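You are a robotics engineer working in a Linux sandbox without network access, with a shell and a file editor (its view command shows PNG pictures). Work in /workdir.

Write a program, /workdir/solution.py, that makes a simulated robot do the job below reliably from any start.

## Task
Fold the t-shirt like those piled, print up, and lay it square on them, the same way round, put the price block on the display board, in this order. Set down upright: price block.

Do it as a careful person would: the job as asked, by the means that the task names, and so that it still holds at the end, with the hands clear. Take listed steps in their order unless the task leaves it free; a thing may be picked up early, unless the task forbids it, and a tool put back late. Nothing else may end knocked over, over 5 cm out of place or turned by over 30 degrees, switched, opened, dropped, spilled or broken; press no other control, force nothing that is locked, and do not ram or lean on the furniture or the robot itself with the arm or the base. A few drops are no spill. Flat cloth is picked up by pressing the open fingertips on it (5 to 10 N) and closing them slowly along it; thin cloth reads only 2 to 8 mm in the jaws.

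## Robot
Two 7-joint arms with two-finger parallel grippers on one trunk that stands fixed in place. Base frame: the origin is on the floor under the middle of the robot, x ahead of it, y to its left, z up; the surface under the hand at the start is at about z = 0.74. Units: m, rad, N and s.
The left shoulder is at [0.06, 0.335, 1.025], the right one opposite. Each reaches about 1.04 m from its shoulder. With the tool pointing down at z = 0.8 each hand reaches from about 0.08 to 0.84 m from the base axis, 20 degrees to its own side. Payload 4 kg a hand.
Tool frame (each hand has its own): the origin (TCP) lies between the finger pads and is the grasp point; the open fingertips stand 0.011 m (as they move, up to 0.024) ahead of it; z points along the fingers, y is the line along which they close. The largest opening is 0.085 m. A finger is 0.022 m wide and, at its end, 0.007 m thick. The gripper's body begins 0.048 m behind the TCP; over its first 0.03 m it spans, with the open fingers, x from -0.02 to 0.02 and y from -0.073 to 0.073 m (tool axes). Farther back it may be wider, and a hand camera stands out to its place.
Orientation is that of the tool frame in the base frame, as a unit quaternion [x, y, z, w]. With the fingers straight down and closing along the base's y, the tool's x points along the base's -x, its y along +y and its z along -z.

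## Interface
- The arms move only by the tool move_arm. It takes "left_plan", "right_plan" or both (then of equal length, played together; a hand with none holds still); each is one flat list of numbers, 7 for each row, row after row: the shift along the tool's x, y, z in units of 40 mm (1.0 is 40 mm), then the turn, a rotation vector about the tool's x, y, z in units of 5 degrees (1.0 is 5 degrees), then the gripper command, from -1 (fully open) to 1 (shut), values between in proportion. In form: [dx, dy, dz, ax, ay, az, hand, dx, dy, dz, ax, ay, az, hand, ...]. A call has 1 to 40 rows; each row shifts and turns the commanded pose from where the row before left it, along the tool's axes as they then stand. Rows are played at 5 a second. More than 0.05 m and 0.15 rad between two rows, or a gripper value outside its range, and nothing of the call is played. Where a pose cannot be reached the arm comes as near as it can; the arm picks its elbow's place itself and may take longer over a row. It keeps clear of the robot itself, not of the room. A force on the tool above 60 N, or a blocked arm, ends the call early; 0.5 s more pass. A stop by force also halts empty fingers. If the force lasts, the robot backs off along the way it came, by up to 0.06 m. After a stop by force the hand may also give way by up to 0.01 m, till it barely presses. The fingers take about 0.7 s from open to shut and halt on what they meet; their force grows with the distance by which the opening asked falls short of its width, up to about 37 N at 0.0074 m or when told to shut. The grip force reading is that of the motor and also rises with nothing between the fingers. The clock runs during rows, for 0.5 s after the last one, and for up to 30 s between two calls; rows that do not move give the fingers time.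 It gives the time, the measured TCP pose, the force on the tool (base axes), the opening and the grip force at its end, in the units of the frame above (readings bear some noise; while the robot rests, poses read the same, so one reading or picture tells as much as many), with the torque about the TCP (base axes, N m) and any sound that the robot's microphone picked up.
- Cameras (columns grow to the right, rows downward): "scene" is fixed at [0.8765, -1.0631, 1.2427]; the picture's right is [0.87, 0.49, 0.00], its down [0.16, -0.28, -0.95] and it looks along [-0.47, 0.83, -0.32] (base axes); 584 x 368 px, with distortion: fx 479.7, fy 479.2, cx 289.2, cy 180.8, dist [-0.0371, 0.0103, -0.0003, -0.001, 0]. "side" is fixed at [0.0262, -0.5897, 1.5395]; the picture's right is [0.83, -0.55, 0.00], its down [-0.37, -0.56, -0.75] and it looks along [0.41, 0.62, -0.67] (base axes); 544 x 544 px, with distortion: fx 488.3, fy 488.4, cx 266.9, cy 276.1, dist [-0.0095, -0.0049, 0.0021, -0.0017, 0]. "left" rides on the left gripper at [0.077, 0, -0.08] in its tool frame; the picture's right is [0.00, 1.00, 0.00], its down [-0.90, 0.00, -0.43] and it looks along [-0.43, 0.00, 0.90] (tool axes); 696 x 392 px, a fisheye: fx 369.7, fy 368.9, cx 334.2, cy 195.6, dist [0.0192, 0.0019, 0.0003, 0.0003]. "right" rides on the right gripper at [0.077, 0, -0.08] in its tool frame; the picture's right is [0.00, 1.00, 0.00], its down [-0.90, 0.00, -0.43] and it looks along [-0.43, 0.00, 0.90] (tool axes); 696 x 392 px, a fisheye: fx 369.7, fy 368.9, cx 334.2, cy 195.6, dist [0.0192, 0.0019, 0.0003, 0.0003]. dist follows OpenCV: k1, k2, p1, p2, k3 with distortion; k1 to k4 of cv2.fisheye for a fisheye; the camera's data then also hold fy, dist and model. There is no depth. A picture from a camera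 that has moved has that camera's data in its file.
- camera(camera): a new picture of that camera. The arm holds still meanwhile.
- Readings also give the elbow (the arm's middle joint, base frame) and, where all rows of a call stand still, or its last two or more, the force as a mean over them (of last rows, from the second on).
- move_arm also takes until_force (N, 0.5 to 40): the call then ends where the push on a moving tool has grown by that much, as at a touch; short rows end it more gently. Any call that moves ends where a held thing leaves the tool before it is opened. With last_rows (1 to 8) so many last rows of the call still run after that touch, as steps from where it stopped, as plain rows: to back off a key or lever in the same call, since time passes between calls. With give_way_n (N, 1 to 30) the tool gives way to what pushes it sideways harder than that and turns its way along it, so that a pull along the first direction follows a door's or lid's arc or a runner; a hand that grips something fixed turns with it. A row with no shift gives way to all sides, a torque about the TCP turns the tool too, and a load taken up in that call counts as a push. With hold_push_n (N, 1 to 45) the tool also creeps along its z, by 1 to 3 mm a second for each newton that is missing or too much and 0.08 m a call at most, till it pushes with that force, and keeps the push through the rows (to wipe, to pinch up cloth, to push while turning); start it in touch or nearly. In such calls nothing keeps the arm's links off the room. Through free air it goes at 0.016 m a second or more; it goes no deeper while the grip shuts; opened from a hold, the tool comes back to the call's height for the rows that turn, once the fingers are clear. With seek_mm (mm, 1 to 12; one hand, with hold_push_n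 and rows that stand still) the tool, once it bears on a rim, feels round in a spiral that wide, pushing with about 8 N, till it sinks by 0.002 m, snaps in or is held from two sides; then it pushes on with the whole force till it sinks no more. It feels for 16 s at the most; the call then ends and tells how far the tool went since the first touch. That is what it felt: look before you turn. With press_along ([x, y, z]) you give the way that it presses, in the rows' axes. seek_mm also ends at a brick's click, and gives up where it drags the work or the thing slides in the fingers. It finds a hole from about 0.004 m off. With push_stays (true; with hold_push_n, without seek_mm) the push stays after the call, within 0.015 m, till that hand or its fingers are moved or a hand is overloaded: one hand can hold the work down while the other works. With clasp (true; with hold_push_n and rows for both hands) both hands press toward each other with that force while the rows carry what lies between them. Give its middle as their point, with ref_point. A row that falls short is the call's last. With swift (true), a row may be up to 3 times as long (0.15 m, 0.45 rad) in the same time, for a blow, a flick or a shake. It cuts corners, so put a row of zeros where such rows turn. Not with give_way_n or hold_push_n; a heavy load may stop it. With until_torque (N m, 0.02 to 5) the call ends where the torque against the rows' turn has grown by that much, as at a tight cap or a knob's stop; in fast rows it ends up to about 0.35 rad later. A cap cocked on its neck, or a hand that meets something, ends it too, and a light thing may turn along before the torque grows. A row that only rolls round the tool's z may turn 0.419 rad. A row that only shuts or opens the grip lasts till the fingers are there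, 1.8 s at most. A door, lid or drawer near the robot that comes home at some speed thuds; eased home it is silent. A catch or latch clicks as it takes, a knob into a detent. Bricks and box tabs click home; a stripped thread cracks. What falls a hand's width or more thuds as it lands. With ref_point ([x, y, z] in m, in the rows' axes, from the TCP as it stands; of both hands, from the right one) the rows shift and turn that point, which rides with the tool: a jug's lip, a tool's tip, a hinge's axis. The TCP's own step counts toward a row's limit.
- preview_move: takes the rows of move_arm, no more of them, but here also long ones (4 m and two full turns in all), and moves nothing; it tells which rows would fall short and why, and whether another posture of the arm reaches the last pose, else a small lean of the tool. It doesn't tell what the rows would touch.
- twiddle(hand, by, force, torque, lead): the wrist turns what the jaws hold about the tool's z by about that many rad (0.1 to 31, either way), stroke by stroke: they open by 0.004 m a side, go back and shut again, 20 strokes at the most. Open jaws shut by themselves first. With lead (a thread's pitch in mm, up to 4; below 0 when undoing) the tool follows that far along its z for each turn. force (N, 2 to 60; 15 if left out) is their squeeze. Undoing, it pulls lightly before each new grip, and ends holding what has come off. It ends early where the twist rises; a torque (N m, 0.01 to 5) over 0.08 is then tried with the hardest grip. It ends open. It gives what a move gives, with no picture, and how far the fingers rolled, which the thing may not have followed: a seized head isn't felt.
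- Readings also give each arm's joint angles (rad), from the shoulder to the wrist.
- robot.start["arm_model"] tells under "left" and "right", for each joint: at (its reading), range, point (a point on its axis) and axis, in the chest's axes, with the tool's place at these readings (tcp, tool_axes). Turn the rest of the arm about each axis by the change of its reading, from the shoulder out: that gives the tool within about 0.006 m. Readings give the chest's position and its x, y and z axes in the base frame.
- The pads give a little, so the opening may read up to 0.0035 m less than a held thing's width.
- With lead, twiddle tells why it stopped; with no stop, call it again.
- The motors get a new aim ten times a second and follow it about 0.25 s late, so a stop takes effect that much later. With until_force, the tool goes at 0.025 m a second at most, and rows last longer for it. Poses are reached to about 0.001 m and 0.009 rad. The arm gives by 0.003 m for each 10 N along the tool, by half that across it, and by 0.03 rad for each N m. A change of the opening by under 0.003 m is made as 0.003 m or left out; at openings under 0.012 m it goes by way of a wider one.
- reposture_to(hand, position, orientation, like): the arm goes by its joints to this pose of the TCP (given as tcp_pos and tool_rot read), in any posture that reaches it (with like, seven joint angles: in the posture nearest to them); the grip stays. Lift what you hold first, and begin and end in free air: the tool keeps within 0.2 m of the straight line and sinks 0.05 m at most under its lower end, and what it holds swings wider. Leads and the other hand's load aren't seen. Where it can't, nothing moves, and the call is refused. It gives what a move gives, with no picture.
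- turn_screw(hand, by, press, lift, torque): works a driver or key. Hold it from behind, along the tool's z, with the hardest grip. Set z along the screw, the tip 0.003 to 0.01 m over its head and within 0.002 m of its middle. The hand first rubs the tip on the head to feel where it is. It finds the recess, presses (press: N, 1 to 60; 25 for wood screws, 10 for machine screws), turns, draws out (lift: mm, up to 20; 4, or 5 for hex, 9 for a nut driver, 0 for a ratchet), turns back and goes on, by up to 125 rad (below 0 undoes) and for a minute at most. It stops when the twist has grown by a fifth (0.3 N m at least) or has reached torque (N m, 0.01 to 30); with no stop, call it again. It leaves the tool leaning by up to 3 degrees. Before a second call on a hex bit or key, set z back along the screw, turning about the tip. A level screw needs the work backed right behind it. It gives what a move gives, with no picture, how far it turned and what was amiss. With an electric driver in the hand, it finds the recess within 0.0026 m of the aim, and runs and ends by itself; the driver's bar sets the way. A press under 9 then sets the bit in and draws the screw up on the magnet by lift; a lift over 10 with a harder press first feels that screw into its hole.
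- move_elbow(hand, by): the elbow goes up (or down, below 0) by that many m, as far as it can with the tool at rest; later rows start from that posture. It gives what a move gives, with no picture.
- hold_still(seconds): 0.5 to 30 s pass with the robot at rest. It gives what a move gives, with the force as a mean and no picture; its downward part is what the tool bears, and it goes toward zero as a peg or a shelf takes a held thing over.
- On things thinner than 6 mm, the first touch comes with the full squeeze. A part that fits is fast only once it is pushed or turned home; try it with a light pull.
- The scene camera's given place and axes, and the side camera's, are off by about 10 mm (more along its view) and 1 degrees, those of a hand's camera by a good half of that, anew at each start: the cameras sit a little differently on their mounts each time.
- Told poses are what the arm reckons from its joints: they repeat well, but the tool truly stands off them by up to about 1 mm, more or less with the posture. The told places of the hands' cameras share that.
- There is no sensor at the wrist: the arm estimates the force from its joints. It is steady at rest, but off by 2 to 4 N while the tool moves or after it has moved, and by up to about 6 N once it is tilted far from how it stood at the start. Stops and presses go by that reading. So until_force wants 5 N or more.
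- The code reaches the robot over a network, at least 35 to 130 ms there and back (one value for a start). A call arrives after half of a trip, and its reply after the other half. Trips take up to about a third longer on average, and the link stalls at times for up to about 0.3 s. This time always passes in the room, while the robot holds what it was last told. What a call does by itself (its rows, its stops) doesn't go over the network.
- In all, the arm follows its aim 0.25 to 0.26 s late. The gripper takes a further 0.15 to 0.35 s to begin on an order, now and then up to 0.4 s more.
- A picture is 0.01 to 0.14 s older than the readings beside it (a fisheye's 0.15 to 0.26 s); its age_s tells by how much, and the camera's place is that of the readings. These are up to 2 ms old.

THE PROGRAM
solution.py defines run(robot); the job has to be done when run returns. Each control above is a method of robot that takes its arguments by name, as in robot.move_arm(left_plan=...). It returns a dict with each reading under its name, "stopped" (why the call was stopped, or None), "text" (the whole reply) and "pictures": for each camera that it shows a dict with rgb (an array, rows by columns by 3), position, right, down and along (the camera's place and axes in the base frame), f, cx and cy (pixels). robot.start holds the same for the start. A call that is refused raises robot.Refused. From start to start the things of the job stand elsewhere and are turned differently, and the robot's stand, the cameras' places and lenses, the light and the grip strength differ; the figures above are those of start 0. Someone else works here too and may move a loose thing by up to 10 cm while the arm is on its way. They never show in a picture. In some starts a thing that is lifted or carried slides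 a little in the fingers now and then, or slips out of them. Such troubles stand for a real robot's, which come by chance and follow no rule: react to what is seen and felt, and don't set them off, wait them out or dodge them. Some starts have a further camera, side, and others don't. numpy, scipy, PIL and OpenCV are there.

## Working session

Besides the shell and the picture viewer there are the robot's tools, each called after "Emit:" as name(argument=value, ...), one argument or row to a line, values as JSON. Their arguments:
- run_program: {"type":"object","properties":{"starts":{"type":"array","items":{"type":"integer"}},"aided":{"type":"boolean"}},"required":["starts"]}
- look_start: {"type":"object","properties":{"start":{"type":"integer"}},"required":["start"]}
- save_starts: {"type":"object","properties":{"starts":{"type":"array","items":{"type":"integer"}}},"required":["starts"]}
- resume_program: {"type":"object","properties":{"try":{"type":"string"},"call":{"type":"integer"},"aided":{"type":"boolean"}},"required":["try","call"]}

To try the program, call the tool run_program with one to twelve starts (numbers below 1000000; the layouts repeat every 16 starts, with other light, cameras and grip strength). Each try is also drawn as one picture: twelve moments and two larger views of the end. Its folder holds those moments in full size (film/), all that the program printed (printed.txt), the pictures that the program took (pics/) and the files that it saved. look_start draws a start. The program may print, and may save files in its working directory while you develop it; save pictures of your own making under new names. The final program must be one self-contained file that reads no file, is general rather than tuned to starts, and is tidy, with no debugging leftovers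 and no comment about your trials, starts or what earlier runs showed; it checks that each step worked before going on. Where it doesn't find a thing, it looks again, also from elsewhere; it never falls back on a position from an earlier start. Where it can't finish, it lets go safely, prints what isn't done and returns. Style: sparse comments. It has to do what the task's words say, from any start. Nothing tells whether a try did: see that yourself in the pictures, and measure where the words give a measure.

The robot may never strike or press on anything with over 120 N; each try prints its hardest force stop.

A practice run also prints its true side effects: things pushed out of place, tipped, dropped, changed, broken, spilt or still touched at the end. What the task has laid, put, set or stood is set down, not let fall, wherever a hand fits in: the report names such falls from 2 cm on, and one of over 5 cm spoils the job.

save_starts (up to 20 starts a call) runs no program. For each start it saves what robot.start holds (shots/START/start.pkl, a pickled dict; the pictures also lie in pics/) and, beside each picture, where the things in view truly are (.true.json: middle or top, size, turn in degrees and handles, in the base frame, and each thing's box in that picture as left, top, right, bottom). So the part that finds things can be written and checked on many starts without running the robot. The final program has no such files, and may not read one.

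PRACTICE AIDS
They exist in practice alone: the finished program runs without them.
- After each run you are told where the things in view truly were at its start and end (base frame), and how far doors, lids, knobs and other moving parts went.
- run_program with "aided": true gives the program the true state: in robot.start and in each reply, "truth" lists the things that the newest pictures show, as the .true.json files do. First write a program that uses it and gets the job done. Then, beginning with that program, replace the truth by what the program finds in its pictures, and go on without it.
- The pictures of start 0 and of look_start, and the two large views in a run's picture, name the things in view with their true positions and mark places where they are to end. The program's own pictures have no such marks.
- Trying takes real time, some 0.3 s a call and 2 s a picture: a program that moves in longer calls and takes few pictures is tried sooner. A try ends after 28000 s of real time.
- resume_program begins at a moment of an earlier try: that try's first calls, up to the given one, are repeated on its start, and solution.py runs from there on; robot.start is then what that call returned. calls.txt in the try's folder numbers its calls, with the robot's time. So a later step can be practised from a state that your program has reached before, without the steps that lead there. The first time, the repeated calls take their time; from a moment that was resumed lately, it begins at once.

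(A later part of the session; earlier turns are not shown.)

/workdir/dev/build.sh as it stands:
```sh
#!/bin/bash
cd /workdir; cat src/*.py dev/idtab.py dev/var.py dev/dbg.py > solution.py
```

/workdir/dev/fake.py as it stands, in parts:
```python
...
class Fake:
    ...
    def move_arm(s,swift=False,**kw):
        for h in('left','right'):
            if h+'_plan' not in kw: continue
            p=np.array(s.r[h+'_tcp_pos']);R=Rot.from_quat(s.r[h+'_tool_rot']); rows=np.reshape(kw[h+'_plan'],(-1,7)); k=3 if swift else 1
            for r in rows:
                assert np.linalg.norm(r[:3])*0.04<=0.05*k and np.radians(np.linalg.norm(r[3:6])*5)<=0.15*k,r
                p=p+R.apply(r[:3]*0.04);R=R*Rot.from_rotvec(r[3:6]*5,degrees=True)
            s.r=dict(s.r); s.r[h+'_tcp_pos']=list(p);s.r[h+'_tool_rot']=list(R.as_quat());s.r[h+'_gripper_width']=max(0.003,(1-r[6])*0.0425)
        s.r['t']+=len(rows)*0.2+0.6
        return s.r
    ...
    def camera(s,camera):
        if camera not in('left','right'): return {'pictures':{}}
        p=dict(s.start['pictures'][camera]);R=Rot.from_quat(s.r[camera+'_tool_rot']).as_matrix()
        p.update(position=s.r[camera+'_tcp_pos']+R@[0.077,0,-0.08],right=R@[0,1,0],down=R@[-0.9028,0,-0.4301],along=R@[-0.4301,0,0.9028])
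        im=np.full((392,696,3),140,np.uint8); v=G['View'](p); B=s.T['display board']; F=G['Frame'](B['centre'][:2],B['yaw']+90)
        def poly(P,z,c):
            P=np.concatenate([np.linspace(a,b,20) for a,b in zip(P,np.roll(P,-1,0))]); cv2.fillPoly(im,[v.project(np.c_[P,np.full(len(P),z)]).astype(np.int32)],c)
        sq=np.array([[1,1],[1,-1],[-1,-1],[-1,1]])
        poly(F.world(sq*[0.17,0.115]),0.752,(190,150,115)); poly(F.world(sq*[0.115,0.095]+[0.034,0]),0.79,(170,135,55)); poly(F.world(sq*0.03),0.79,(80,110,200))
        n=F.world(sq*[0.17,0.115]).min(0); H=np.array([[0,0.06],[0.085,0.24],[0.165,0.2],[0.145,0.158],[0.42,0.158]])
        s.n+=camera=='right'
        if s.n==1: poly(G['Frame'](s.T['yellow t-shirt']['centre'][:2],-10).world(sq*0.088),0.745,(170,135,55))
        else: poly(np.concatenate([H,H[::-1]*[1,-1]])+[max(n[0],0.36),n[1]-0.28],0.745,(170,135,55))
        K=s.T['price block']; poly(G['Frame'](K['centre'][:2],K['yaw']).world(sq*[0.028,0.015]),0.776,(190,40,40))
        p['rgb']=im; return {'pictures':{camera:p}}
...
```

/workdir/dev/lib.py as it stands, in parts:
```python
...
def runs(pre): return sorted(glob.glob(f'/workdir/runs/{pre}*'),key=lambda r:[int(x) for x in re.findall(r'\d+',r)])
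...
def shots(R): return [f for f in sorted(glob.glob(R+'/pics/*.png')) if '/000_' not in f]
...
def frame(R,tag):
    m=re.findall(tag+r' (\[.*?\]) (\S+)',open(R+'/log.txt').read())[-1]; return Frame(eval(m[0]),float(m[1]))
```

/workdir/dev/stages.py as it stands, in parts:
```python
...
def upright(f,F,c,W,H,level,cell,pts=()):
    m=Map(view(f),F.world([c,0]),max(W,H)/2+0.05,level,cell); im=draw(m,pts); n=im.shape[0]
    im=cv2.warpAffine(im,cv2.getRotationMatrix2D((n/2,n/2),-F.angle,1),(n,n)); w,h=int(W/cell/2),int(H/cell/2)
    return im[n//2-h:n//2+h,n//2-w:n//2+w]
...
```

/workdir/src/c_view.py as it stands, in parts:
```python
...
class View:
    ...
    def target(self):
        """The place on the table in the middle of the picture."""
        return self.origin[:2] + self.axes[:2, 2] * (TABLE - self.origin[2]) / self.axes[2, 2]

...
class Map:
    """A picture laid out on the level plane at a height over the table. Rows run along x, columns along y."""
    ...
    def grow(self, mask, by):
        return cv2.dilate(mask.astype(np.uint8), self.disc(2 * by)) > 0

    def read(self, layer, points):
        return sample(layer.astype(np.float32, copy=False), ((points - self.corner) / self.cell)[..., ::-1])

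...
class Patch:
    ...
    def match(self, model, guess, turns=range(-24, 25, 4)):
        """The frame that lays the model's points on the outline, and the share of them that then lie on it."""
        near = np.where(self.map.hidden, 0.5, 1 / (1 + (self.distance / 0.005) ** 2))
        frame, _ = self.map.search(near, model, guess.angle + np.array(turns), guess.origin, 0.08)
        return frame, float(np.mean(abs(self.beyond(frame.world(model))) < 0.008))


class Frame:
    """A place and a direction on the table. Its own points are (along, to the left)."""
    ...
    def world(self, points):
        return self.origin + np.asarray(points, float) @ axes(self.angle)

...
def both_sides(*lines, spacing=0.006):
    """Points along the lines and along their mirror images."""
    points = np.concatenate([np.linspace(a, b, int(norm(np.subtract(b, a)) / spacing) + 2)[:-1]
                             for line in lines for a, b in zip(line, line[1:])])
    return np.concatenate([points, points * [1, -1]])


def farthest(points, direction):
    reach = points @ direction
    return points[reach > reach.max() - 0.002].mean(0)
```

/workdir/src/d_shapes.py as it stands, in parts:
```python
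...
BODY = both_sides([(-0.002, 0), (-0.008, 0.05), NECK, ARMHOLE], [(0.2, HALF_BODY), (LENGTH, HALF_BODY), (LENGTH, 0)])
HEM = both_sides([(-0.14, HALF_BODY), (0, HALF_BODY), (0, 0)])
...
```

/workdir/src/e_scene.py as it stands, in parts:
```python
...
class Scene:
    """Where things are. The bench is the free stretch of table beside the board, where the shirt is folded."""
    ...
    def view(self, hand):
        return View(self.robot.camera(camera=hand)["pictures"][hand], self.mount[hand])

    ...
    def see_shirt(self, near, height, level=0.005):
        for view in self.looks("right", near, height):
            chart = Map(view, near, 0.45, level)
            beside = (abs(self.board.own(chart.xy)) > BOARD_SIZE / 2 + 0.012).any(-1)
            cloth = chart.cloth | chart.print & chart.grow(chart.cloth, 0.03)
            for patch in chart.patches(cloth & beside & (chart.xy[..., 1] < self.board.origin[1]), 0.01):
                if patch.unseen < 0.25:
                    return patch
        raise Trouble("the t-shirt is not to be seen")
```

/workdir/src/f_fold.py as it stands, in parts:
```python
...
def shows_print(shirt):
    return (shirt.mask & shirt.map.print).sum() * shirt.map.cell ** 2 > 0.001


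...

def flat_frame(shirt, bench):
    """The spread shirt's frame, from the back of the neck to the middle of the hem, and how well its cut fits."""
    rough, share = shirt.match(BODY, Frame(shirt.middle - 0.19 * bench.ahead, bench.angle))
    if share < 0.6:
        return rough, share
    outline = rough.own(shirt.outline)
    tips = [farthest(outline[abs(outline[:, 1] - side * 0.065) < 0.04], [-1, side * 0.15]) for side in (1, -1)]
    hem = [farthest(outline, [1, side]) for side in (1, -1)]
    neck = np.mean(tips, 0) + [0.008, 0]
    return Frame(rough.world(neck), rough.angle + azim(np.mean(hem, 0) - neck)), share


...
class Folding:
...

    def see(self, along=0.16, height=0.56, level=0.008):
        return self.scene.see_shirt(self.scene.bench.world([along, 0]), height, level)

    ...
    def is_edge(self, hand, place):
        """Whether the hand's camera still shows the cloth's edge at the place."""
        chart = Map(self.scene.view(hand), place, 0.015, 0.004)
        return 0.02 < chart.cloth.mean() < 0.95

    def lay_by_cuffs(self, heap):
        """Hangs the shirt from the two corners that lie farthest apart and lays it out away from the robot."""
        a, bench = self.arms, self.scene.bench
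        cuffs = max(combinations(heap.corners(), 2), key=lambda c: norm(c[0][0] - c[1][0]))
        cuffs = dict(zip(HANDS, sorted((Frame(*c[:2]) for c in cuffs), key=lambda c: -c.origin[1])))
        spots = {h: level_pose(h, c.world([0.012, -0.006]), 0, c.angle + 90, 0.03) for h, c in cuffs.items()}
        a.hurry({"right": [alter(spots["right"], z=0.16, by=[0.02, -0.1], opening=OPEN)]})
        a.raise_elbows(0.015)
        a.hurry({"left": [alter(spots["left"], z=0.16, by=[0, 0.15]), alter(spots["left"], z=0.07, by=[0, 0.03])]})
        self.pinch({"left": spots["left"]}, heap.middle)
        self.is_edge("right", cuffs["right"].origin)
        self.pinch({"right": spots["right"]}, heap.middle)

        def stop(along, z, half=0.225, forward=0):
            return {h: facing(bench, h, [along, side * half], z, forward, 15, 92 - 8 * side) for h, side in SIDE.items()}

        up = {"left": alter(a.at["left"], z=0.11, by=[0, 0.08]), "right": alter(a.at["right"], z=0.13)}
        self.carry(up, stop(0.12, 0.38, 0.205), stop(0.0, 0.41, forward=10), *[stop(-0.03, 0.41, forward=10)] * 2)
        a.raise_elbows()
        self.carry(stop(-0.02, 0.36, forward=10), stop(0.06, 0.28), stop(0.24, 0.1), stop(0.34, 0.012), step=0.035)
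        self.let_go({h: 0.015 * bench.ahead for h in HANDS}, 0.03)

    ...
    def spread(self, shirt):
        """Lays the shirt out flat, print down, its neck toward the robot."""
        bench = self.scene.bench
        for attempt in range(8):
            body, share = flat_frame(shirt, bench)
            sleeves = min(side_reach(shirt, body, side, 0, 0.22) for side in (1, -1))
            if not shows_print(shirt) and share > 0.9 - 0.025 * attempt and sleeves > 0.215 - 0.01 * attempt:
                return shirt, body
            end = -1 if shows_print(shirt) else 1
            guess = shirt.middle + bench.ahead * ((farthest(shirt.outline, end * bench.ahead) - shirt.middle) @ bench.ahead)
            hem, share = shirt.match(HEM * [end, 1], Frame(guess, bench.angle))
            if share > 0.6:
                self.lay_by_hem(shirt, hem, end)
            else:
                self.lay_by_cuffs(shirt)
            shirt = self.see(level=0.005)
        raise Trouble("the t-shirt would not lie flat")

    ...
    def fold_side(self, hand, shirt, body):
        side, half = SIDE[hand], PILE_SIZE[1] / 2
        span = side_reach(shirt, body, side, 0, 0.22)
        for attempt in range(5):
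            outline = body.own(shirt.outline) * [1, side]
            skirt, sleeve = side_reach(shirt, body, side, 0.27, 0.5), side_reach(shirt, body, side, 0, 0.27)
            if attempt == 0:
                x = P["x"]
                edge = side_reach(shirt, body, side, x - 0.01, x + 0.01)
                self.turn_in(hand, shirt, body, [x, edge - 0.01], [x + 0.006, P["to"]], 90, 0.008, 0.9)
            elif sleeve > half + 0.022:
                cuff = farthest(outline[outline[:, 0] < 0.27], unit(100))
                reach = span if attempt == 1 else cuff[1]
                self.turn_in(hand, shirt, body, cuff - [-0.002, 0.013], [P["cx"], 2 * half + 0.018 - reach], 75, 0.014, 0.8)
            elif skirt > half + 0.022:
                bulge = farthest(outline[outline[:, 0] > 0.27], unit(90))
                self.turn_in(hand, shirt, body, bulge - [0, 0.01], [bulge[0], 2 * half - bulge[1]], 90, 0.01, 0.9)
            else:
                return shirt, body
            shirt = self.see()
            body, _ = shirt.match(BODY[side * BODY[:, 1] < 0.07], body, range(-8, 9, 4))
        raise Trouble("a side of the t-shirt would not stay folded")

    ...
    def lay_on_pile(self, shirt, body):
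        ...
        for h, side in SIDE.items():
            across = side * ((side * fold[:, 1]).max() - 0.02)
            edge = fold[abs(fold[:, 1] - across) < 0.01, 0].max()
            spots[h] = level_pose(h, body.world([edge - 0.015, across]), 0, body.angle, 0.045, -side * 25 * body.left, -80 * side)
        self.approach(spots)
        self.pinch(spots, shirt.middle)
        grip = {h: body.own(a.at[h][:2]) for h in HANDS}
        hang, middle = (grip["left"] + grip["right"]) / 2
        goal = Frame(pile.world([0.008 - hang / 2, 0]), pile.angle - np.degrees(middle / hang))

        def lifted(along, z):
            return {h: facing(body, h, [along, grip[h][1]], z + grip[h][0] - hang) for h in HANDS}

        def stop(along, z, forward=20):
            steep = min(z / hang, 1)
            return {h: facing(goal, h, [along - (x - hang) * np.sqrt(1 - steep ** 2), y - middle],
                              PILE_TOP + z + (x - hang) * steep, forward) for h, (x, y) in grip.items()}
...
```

View /tmp/m2.jpg

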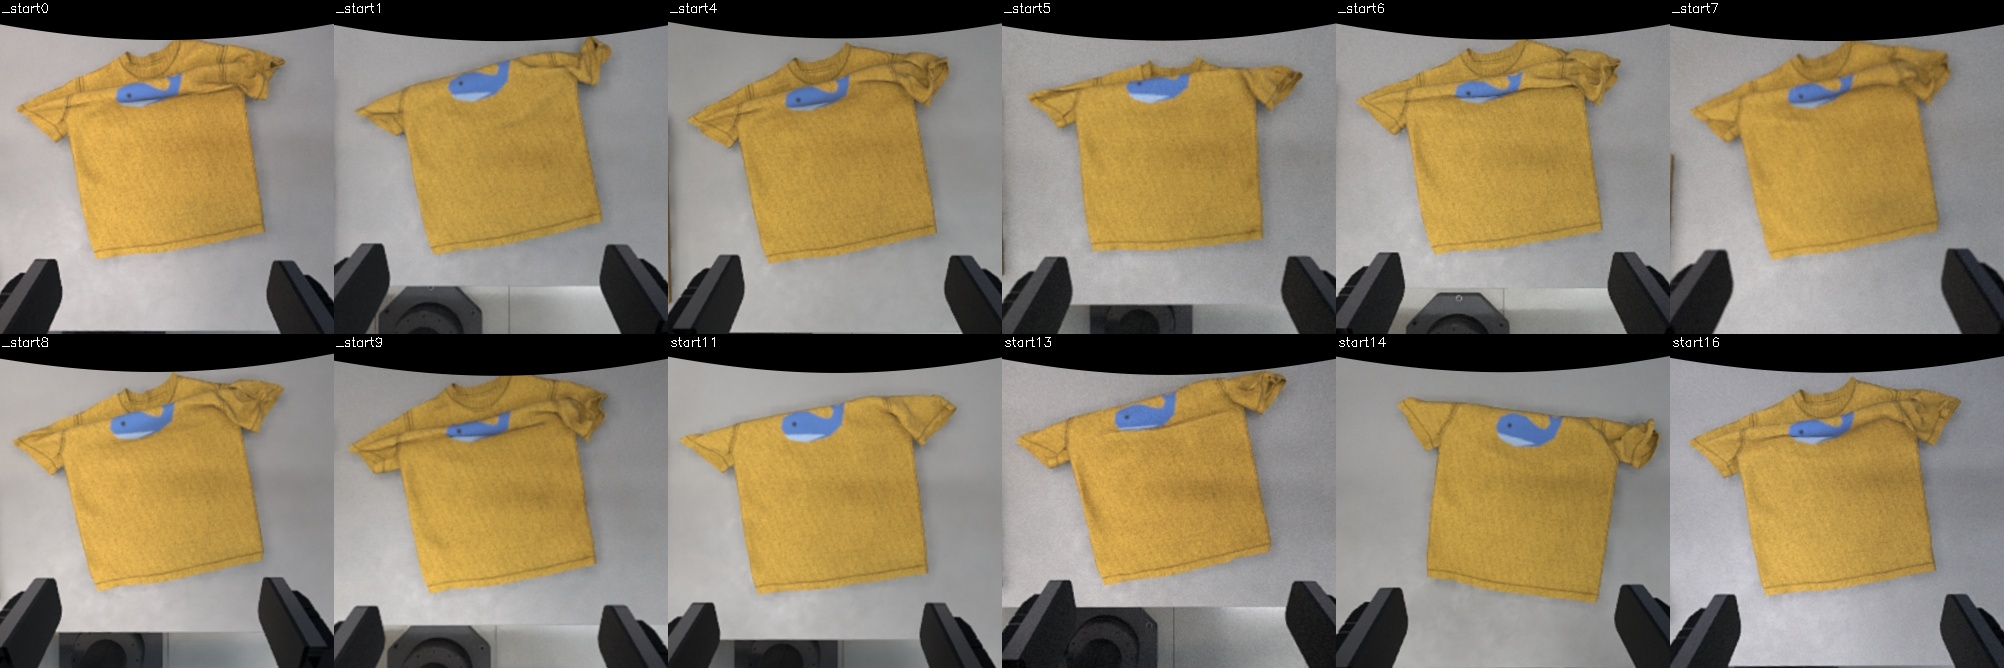

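```bash
cd /workdir && python3 - <<'E'
p='src/e_scene.py'; t=open(p).read()
t=t.replace("cloth = chart.cloth | chart.print & chart.grow(chart.cloth, 0.03)","cloth = chart.cloth | chart.grow(chart.print & chart.grow(chart.cloth, 0.03), 0.005)")
open(p,'w').write(t)
p='src/f_fold.py'; t=open(p).read()
t=t.replace('''            end = -1 if shows_print(shirt) else 1
            guess = shirt.middle + bench.ahead * ((farthest(shirt.outline, end * bench.ahead) - shirt.middle) @ bench.ahead)
            hem, share = shirt.match(HEM * [end, 1], Frame(guess, bench.angle))
            if share > 0.6:
''','''            hem, share, end = max((hem_frame(shirt, bench, end) for end in (-1, 1)), key=lambda found: found[1])
            if share > 0.6:
''')
t=t.replace('''def flat_frame(''','''def hem_frame(shirt, bench, end):
    """The frame of a hem at the shirt's near (-1) or far (1) end, how well it fits there, and that end."""
    reach = (farthest(shirt.outline, end * bench.ahead) - shirt.middle) @ bench.ahead
    return *shirt.match(HEM * [end, 1], Frame(shirt.middle + reach * bench.ahead, bench.angle)), end


def flat_frame(''')
t=t.replace('''            body, _ = shirt.match(BODY[side * BODY[:, 1] < 0.07], body, range(-8, 9, 4))
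''','''            if hand == "right":
                body, _ = shirt.match(BODY[BODY[:, 1] > -0.07], body, range(-8, 9, 4))
''')
t=t.replace('''        chart = Map(self.scene.view(hand), place, 0.015, 0.004)
        return 0.02 < chart.cloth.mean() < 0.95''','''        chart = Map(self.scene.view(hand), place, 0.025, 0.004)
        return 0.1 < chart.cloth.mean() < 0.9''').replace('self.is_edge("right", cuffs["right"].origin)','self.is_edge("right", spots["right"][:2])')
open(p,'w').write(t)
E
dev/build.sh
cat > /tmp/a.py <<'E'
exec(open('/workdir/dev/lib.py').read())
for f in ('e_scene','f_fold','g_block'): exec(open(f'/workdir/src/{f}.py').read())
exec(open('/workdir/dev/stages.py').read().split('\n',1)[1].split('if __name__')[0])
ims=[]
for R in runs('013'):
    S=shots(R); Rt=[f for f in S if 'right' in f]; Lt=[f for f in S if 'left' in f]
    sc=Scene.__new__(Scene); sc.bench=frame(R,'bench'); sc.board=frame(R,'board'); sc.pile=frame(R,'pile'); sc.arms=None
    def see(f,lev=0.005):
        v=view(f); sc.looks=lambda *a:[v]; return sc.see_shirt(v.target(),0,lev)
    n=(len(Rt)-5)//2
    if n>2 or R[-2:] in('t7','t8','16'): continue
    body,_=flat_frame(see(Rt[3]),sc.bench); col=[upright(Rt[3],body,0.19,0.5,0.5,0.008,0.0015,[body.world(BODY)])]; b0=body
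    for j in range(2):
        shirt=see(Rt[4+j],0.008)
        body,_=shirt.match(BODY[BODY[:, 1] > -0.07], body, range(-8, 9, 4))
        col.append(upright(Rt[4+j],b0,0.19,0.5,0.5,0.008,0.0015,[body.world(BODY),body.world(both_sides([(0,0.095),(0.42,0.095)],spacing=0.02))]))
    ims.append(np.vstack(col))
cv2.imwrite('/tmp/m2.jpg',np.hstack(ims))
E
python3 /tmp/a.py
```

```text
(no output)
```

View /tmp/m2.jpg

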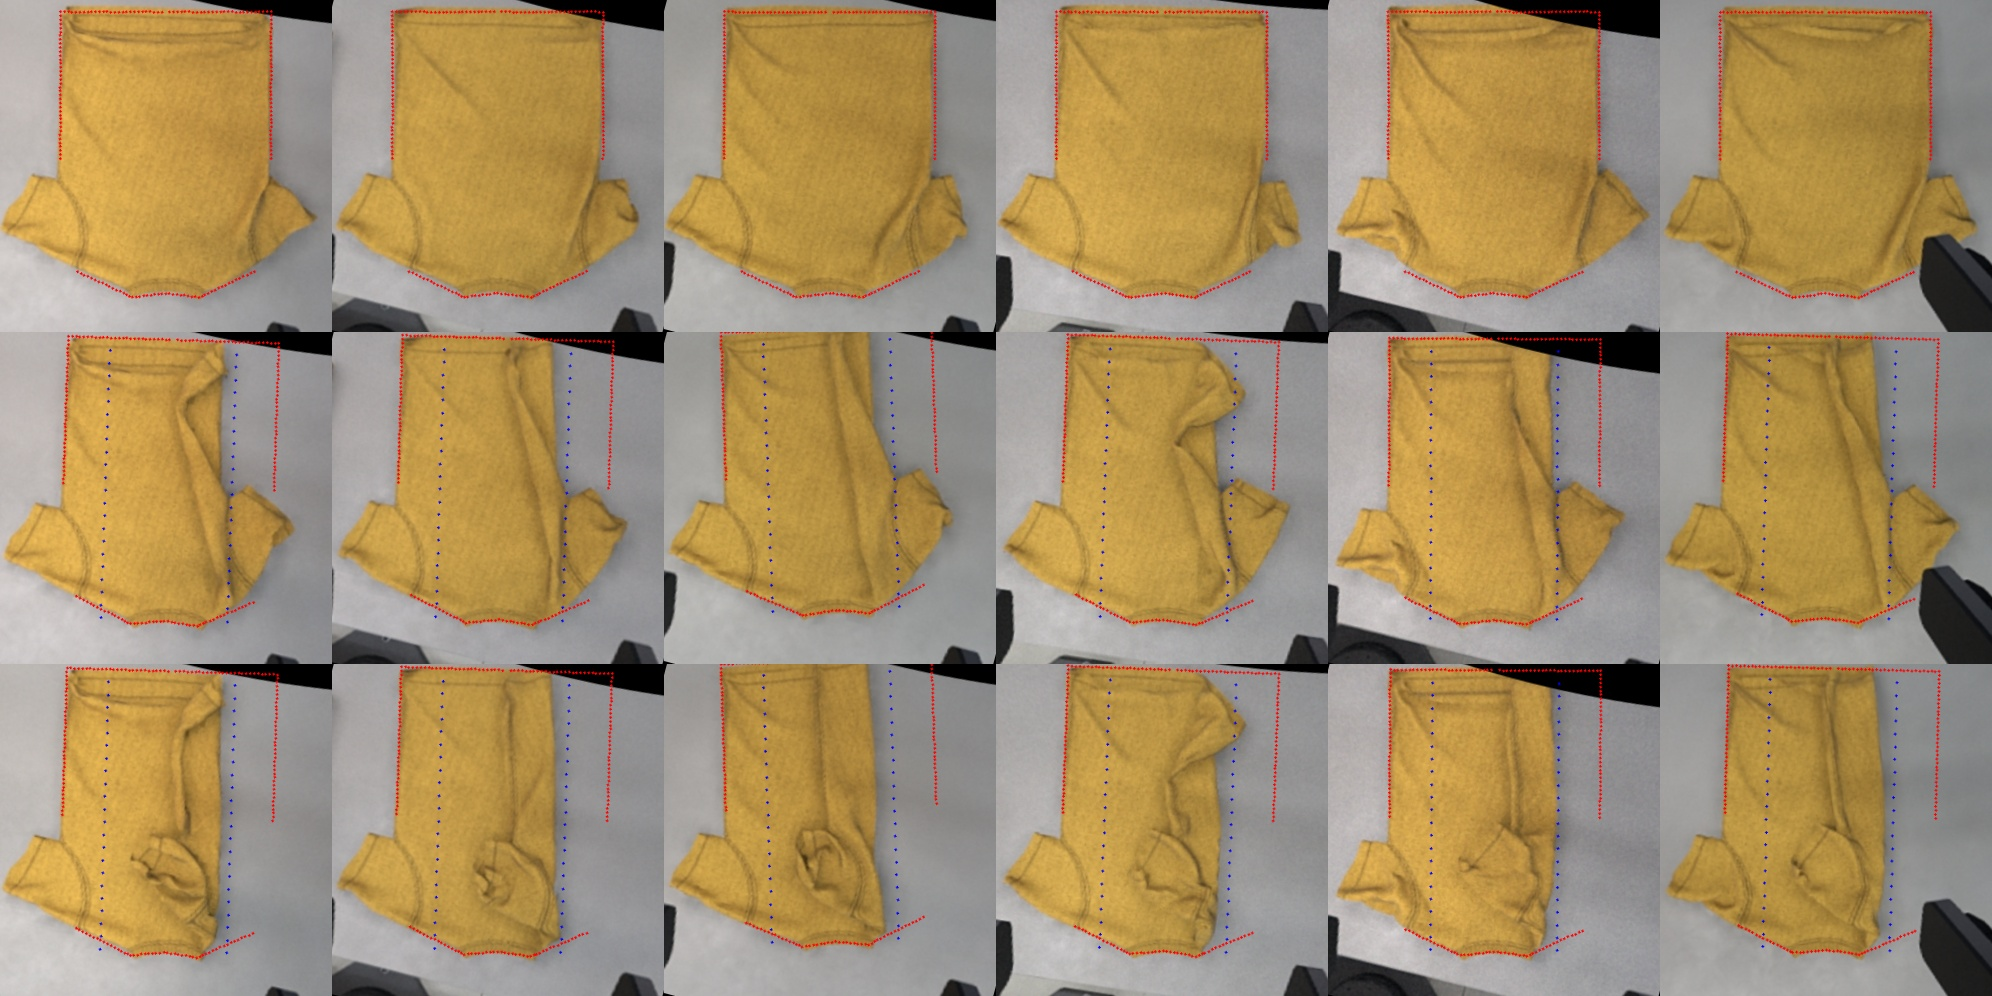

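```bash
cd /workdir && sed -i 's/def see(self, along=0.16/def see(self, along=0.18/' src/f_fold.py && dev/build.sh && python3 - <<'E'
p='dev/fake.py'; t=open(p).read()
t=t.replace('''        if s.n==1: poly''','''        if s.n<=2: poly''')
t=t.replace('''        else: poly(np.concatenate([H,H[::-1]*[1,-1]])+[max(n[0],0.36),n[1]-0.28],0.745,(170,135,55))''','''        else:
            H=np.concatenate([H,H[::-1]*[1,-1]])
            if s.n==3: H=H*[-1,1]+[0.42,0]
            if s.n==4: H[:,1]=np.clip(H[:,1],-0.17,1)
            if s.n>=7: H[:,1]=np.clip(H[:,1],-0.095,1 if s.n<9 else 0.095)
            if s.n>=10: H[:,0]=np.clip(H[:,0],-1,0.215)
            poly(H+[max(n[0],0.38),n[1]-0.28],0.745,(170,135,55))''')
t=t.replace("K=s.T['price block'];","K=s.T['price block'] if not s.felt else dict(centre=F.world([-0.133,0]),yaw=B['yaw']);")
t=t.replace("s.n=0","s.n=0; s.felt=0").replace("        for h in('left','right'):\n            if h+'_plan'","        s.felt+='until_force' in kw\n        for h in('left','right'):\n            if h+'_plan'")
t=t.replace("max(0.003,(1-r[6])*0.0425)","0.056 if abs((1-r[6])*0.0425-0.044)<1e-5 else max(0.003,(1-r[6])*0.0425)")
open(p,'w').write(t)
E
python3 dev/fake.py 20 | grep -v pic | cut -c1-200; for k in 21 23 25; do python3 dev/fake.py $k | tail -3; done
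```

```text
20 {'ten': 0.005, 'wait': 1, 'x': 0.38, 'to': 0.042, 'cx': 0.1, 'hx': 0.056, 'hz': 0.024}
match [0.505, 0.094] 2.0 1.0 #2
match [0.533, 0.103] 0.4 0.516 #2
match [0.505, 0.094] 2.0 1.0 #4
match [0.534, 0.104] 0.3 0.516 #4
match [0.506, 0.093] 2.0 1.0 #6
match [0.534, 0.085] 3.4 0.516 #6
match [0.505, 0.094] 2.1 0.784 #8
match [0.534, 0.086] 3.7 0.57 #8
Trouble in see_pile the pile is not to be seen
Trouble in survey the pile is not to be seen
Trouble in run the pile is not to be seen
Traceback (most recent call last):
  File "<string>", line 988, in run
  File "<string>", line 925, in run
  File "<string>", line 914, in run
  File "<string>", line 948, in g
  File "<string>", line 818, in run
  File "<string>", line 948, in g
  File "<string>", line 534, in survey
  File "<string>", line 948, in g
  File "<string>", line 552, in see_pile
Trouble: the pile is not to be seen


Trouble: the pile is not to be seen


Trouble: the pile is not to be seen


Trouble: the pile is not to be seen
```

```bash
cd /workdir && sed -i 's/sq\*\[0.115,0.095\]+\[0.034,0\]/sq*[0.105,0.087]+[0.03,0]/' dev/fake.py && python3 dev/fake.py 20 | grep -v pic | cut -c1-160; for k in 21 23 25; do python3 dev/fake.py $k | tail -3; done
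```

```text
20 {'ten': 0.005, 'wait': 1, 'x': 0.38, 'to': 0.042, 'cx': 0.1, 'hx': 0.056, 'hz': 0.024}
match [0.505, 0.094] 2.0 1.0 #2
match [0.541, 0.095] 1.8 1.0 #2
board [0.505, 0.094] 2.0 pile [0.541, 0.095] 1.8
bench [0.39, -0.361] 13.0
match [0.256, -0.664] 1.3 0.083 #5
flat_frame [0.256, -0.664] 1.3 0.083 #5
match [0.347, -0.635] -10.0 0.539 #5
match [0.543, -0.525] -10.1 0.539 #5
>lay_by_cuffs #5  
pinch t=10 real=1 | l at=[0.538, -0.522, 0.0] w=3.0 F=[0.0, 0.0, 0.0] o=[25, -55, -66]
is_edge True #9
pinch t=12 real=1 | l at=[0.538, -0.522, 0.0] w=3.0 F=[0.0, 0.0, 0.0] o=[25, -55, -66] | r at=[0.352, -0.637, 0.0] w=3.0 F=[0.0, 0.0, 0.0] o=[0, 0, -96]
carry t=20 real=1 | l at=[0.31, -0.148, 0.41] w=3.0 F=[0.0, 0.0, 0.0] o=[13, -12, -71] | r at=[0.411, -0.587, 0.41] w=3.0 F=[0.0, 0.0, 0.0] o=[7, 17, 113]
carry t=24 real=1 | l at=[0.671, -0.065, 0.012] w=3.0 F=[0.0, 0.0, 0.0] o=[3, -15, -71] | r at=[0.772, -0.504, 0.012] w=3.0 F=[0.0, 0.0, 0.0] o=[8, 10, 113]
match [0.379, -0.314] 0.0 0.461 #16
flat_frame [0.379, -0.314] 0.0 0.461 #16
match [0.382, -0.313] 0.0 1.0 #16
match [0.783, -0.219] 25.0 0.559 #16
>lay_by_hem #16   [0.382, -0.313] 0.0 -1
pinch t=32 real=2 | l at=[0.394, -0.17, 0.0] w=3.0 F=[0.0, 0.0, 0.0] o=[0, -15, -90] | r at=[0.394, -0.456, 0.0] w=3.0 F=[0.0, 0.0, 0.0] o=[0, 15, 90]
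carry t=36 real=2 | l at=[0.298, -0.23, 0.47] w=3.0 F=[0.0, 0.0, 0.0] o=[14, -16, -77] | r at=[0.365, -0.519, 0.47] w=3.0 F=[0.0, 0.0, 0.0] o=[11, 13, 103]
carry t=40 real=2 | l at=[0.771, -0.121, 0.006] w=3.0 F=[0.0, 0.0, 0.0] o=[17, -20, -77] | r at=[0.837, -0.409, 0.006] w=3.0 F=[0.0, 0.0, 0.0] o=[15, 9, 103]
match [0.381, -0.313] -0.0 0.906 #25
flat_frame [0.391, -0.316] 0.3 0.906 #25
match [0.384, -0.326] 1.0 0.392 #25
match [0.799, -0.313] -0.0 1.0 #25
>lay_by_hem #25   [0.799, -0.313] -0.0 1
pinch t=48 real=2 | l at=[0.789, -0.17, 0.0] w=3.0 F=[0.0, 0.0, 0.0] o=[16, -49, -72] | r at=[0.789, -0.457, 0.0] w=3.0 F=[0.0, 0.0, 0.0] o=[5, -14, 108]
carry t=52 real=2 | l at=[0.298, -0.23, 0.47] w=3.0 F=[0.0, 0.0, 0.0] o=[14, -16, -77] | r at=[0.365, -0.519, 0.47] w=3.0 F=[0.0, 0.0, 0.0] o=[11, 13, 103]
carry t=57 real=2 | l at=[0.771, -0.121, 0.006] w=3.0 F=[0.0, 0.0, 0.0] o=[17, -20, -77] | r at=[0.838, -0.41, 0.006] w=3.0 F=[0.0, 0.0, 0.0] o=[15, 9, 103]
match [0.381, -0.313] 0.0 0.967 #34
flat_frame [0.391, -0.317] 0.4 0.967 #34
spread  [0.391, -0.317] 0.4 #34
>fold_side #34  right  [0.391, -0.317] 0.4
>turn_in #34  right  [0.391, -0.317] 0.4 0.38 0.147 0.386 0.042 90 0.008 0.9
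pinch t=65 real=3 | r at=[0.772, -0.461, 0.0] w=3.0 F=[0.0, 0.0, 0.0] o=[6, 0, 0]
carry t=66 real=3 | r at=[0.777, -0.356, 0.008] w=3.0 F=[0.0, 0.0, 0.0] o=[6, -32, 0]
match [0.379, -0.315] 0.0 0.87 #41
>turn_in #41  right  [0.379, -0.315] 0.0 [0.092, 0.219] 0.1 -0.025 75 0.014 0.8
pinch t=74 real=3 | r at=[0.471, -0.534, 0.0] w=3.0 F=[0.0, 0.0, 0.0] o=[0, 0, 15]
carry t=77 real=3 | r at=[0.479, -0.29, 0.014] w=3.0 F=[0.0, 0.0, 0.0] o=[0, -35, 15]
match [0.379, -0.315] 0.0 0.843 #48
fold_side  [0.379, -0.315] 0.0 #48
>fold_side #48  left  [0.379, -0.315] 0.0
>turn_in #48  left  [0.379, -0.315] 0.0 0.38 0.148 0.386 0.042 90 0.008 0.9
pinch t=84 real=3 | l at=[0.759, -0.167, 0.0] w=3.0 F=[0.0, 0.0, 0.0] o=[36, -4, -6]
carry t=86 real=3 | l at=[0.765, -0.273, 0.008] w=3.0 F=[0.0, 0.0, 0.0] o=[38, -22, -6]
>turn_in #55  left  [0.379, -0.315] 0.0 [0.091, 0.224] 0.1 -0.031 75 0.014 0.8
pinch t=94 real=3 | l at=[0.471, -0.091, 0.0] w=3.0 F=[0.0, 0.0, 0.0] o=[0, 0, -15]
carry t=97 real=3 | l at=[0.479, -0.346, 0.014] w=3.0 F=[0.0, 0.0, 0.0] o=[17, -10, -15]
fold_side  [0.379, -0.315] 0.0 #62
strip_frame [0.392, -0.313] -0.1 #62
>fold_in_half #62   [0.392, -0.313] -0.1
pinch t=104 real=3 | l at=[0.786, -0.239, 0.0] w=3.0 F=[0.0, 0.0, 0.0] o=[22, -49, -66] | r at=[0.786, -0.387, 0.0] w=3.0 F=[0.0, 0.0, 0.0] o=[10, 22, 66]
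carry t=107 real=3 | l at=[0.612, -0.238, 0.15] w=3.0 F=[0.0, 0.0, 0.0] o=[3, -27, -90] | r at=[0.612, -0.389, 0.15] w=3.0 F=[0.0, 0.0, 0.0] o=[0, 25, 90]
carry t=109 real=3 | l at=[0.458, -0.237, 0.024] w=3.0 F=[0.0, 0.0, 0.0] o=[30, -25, -90] | r at=[0.457, -0.389, 0.024] w=3.0 F=[0.0, 0.0, 0.0] o=[26, 25, 90]
match [0.506, 0.094] 2.0 1.0 #69
match [0.541, 0.094] 2.4 1.0 #69
board [0.506, 0.094] 2.0 pile [0.541, 0.094] 2.4
>lay_on_pile #72   [0.392, -0.313] -0.1
pinch t=118 real=4 | l at=[0.58, -0.242, 0.0] w=3.0 F=[0.0, 0.0, 0.0] o=[0, -24, -90] | r at=[0.58, -0.387, 0.0] w=3.0 F=[0.0, 0.0, 0.0] o=[0, 24, 90]
carry t=121 real=4 | l at=[0.452, -0.242, 0.3] w=3.0 F=[0.0, 0.0, 0.0] o=[0, -25, -90] | r at=[0.452, -0.387, 0.3] w=3.0 F=[0.0, 0.0, 0.0] o=[0, 25, 90]
carry t=125 real=4 | l at=[0.69, 0.174, 0.271] w=3.0 F=[0.0, 0.0, 0.0] o=[21, -24, -87] | r at=[0.696, 0.03, 0.271] w=3.0 F=[0.0, 0.0, 0.0] o=[19, 26, 93]
carry t=128 real=4 | l at=[0.464, 0.163, 0.098] w=3.0 F=[0.0, 0.0, 0.0] o=[11, -25, -87] | r at=[0.471, 0.019, 0.098] w=3.0 F=[0.0, 0.0, 0.0] o=[9, 25, 93]
see_collar [0.059, 0.017] 0.004 #79
see_collar [0.047, -0.022] 0.004 #80
carry t=129 real=4 | l at=[0.452, 0.163, 0.065] w=3.0 F=[0.0, 0.0, 0.0] o=[17, -15, -87] | r at=[0.459, 0.018, 0.065] w=3.0 F=[0.0, 0.0, 0.0] o=[32, 25, 93]
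see_collar [0.15, -0.002] 0.005 #85
spot [0.409, 0.315] -2.8 True #88
find [0.409, 0.315] -2.8 True #88
>move #88  [0.409, 0.315] -2.8
spot [0.41, 0.315] -2.1 True #90
spot [0.375, 0.092] 2.1 True #96
find [0.375, 0.092] 2.1 True #96
END real 3

find [0.424, 0.294] 1.8 True #84
END real 3

find [0.305, 0.201] -2.0 True #91
END real 3

find [0.53, 0.229] -11.6 True #95
END real 3
```

```bash
cd /workdir && sed -i 's/goal = Frame(pile.world(\[0.008 - hang \/ 2, 0\]), pile.angle - np.degrees(middle \/ hang))/goal = Frame(pile.world([0.008 - hang \/ 2, middle \/ 2]), pile.angle)/' src/f_fold.py && dev/build.sh && python3 dev/fake.py 22 | tail -2
```

```text
END real 3
```

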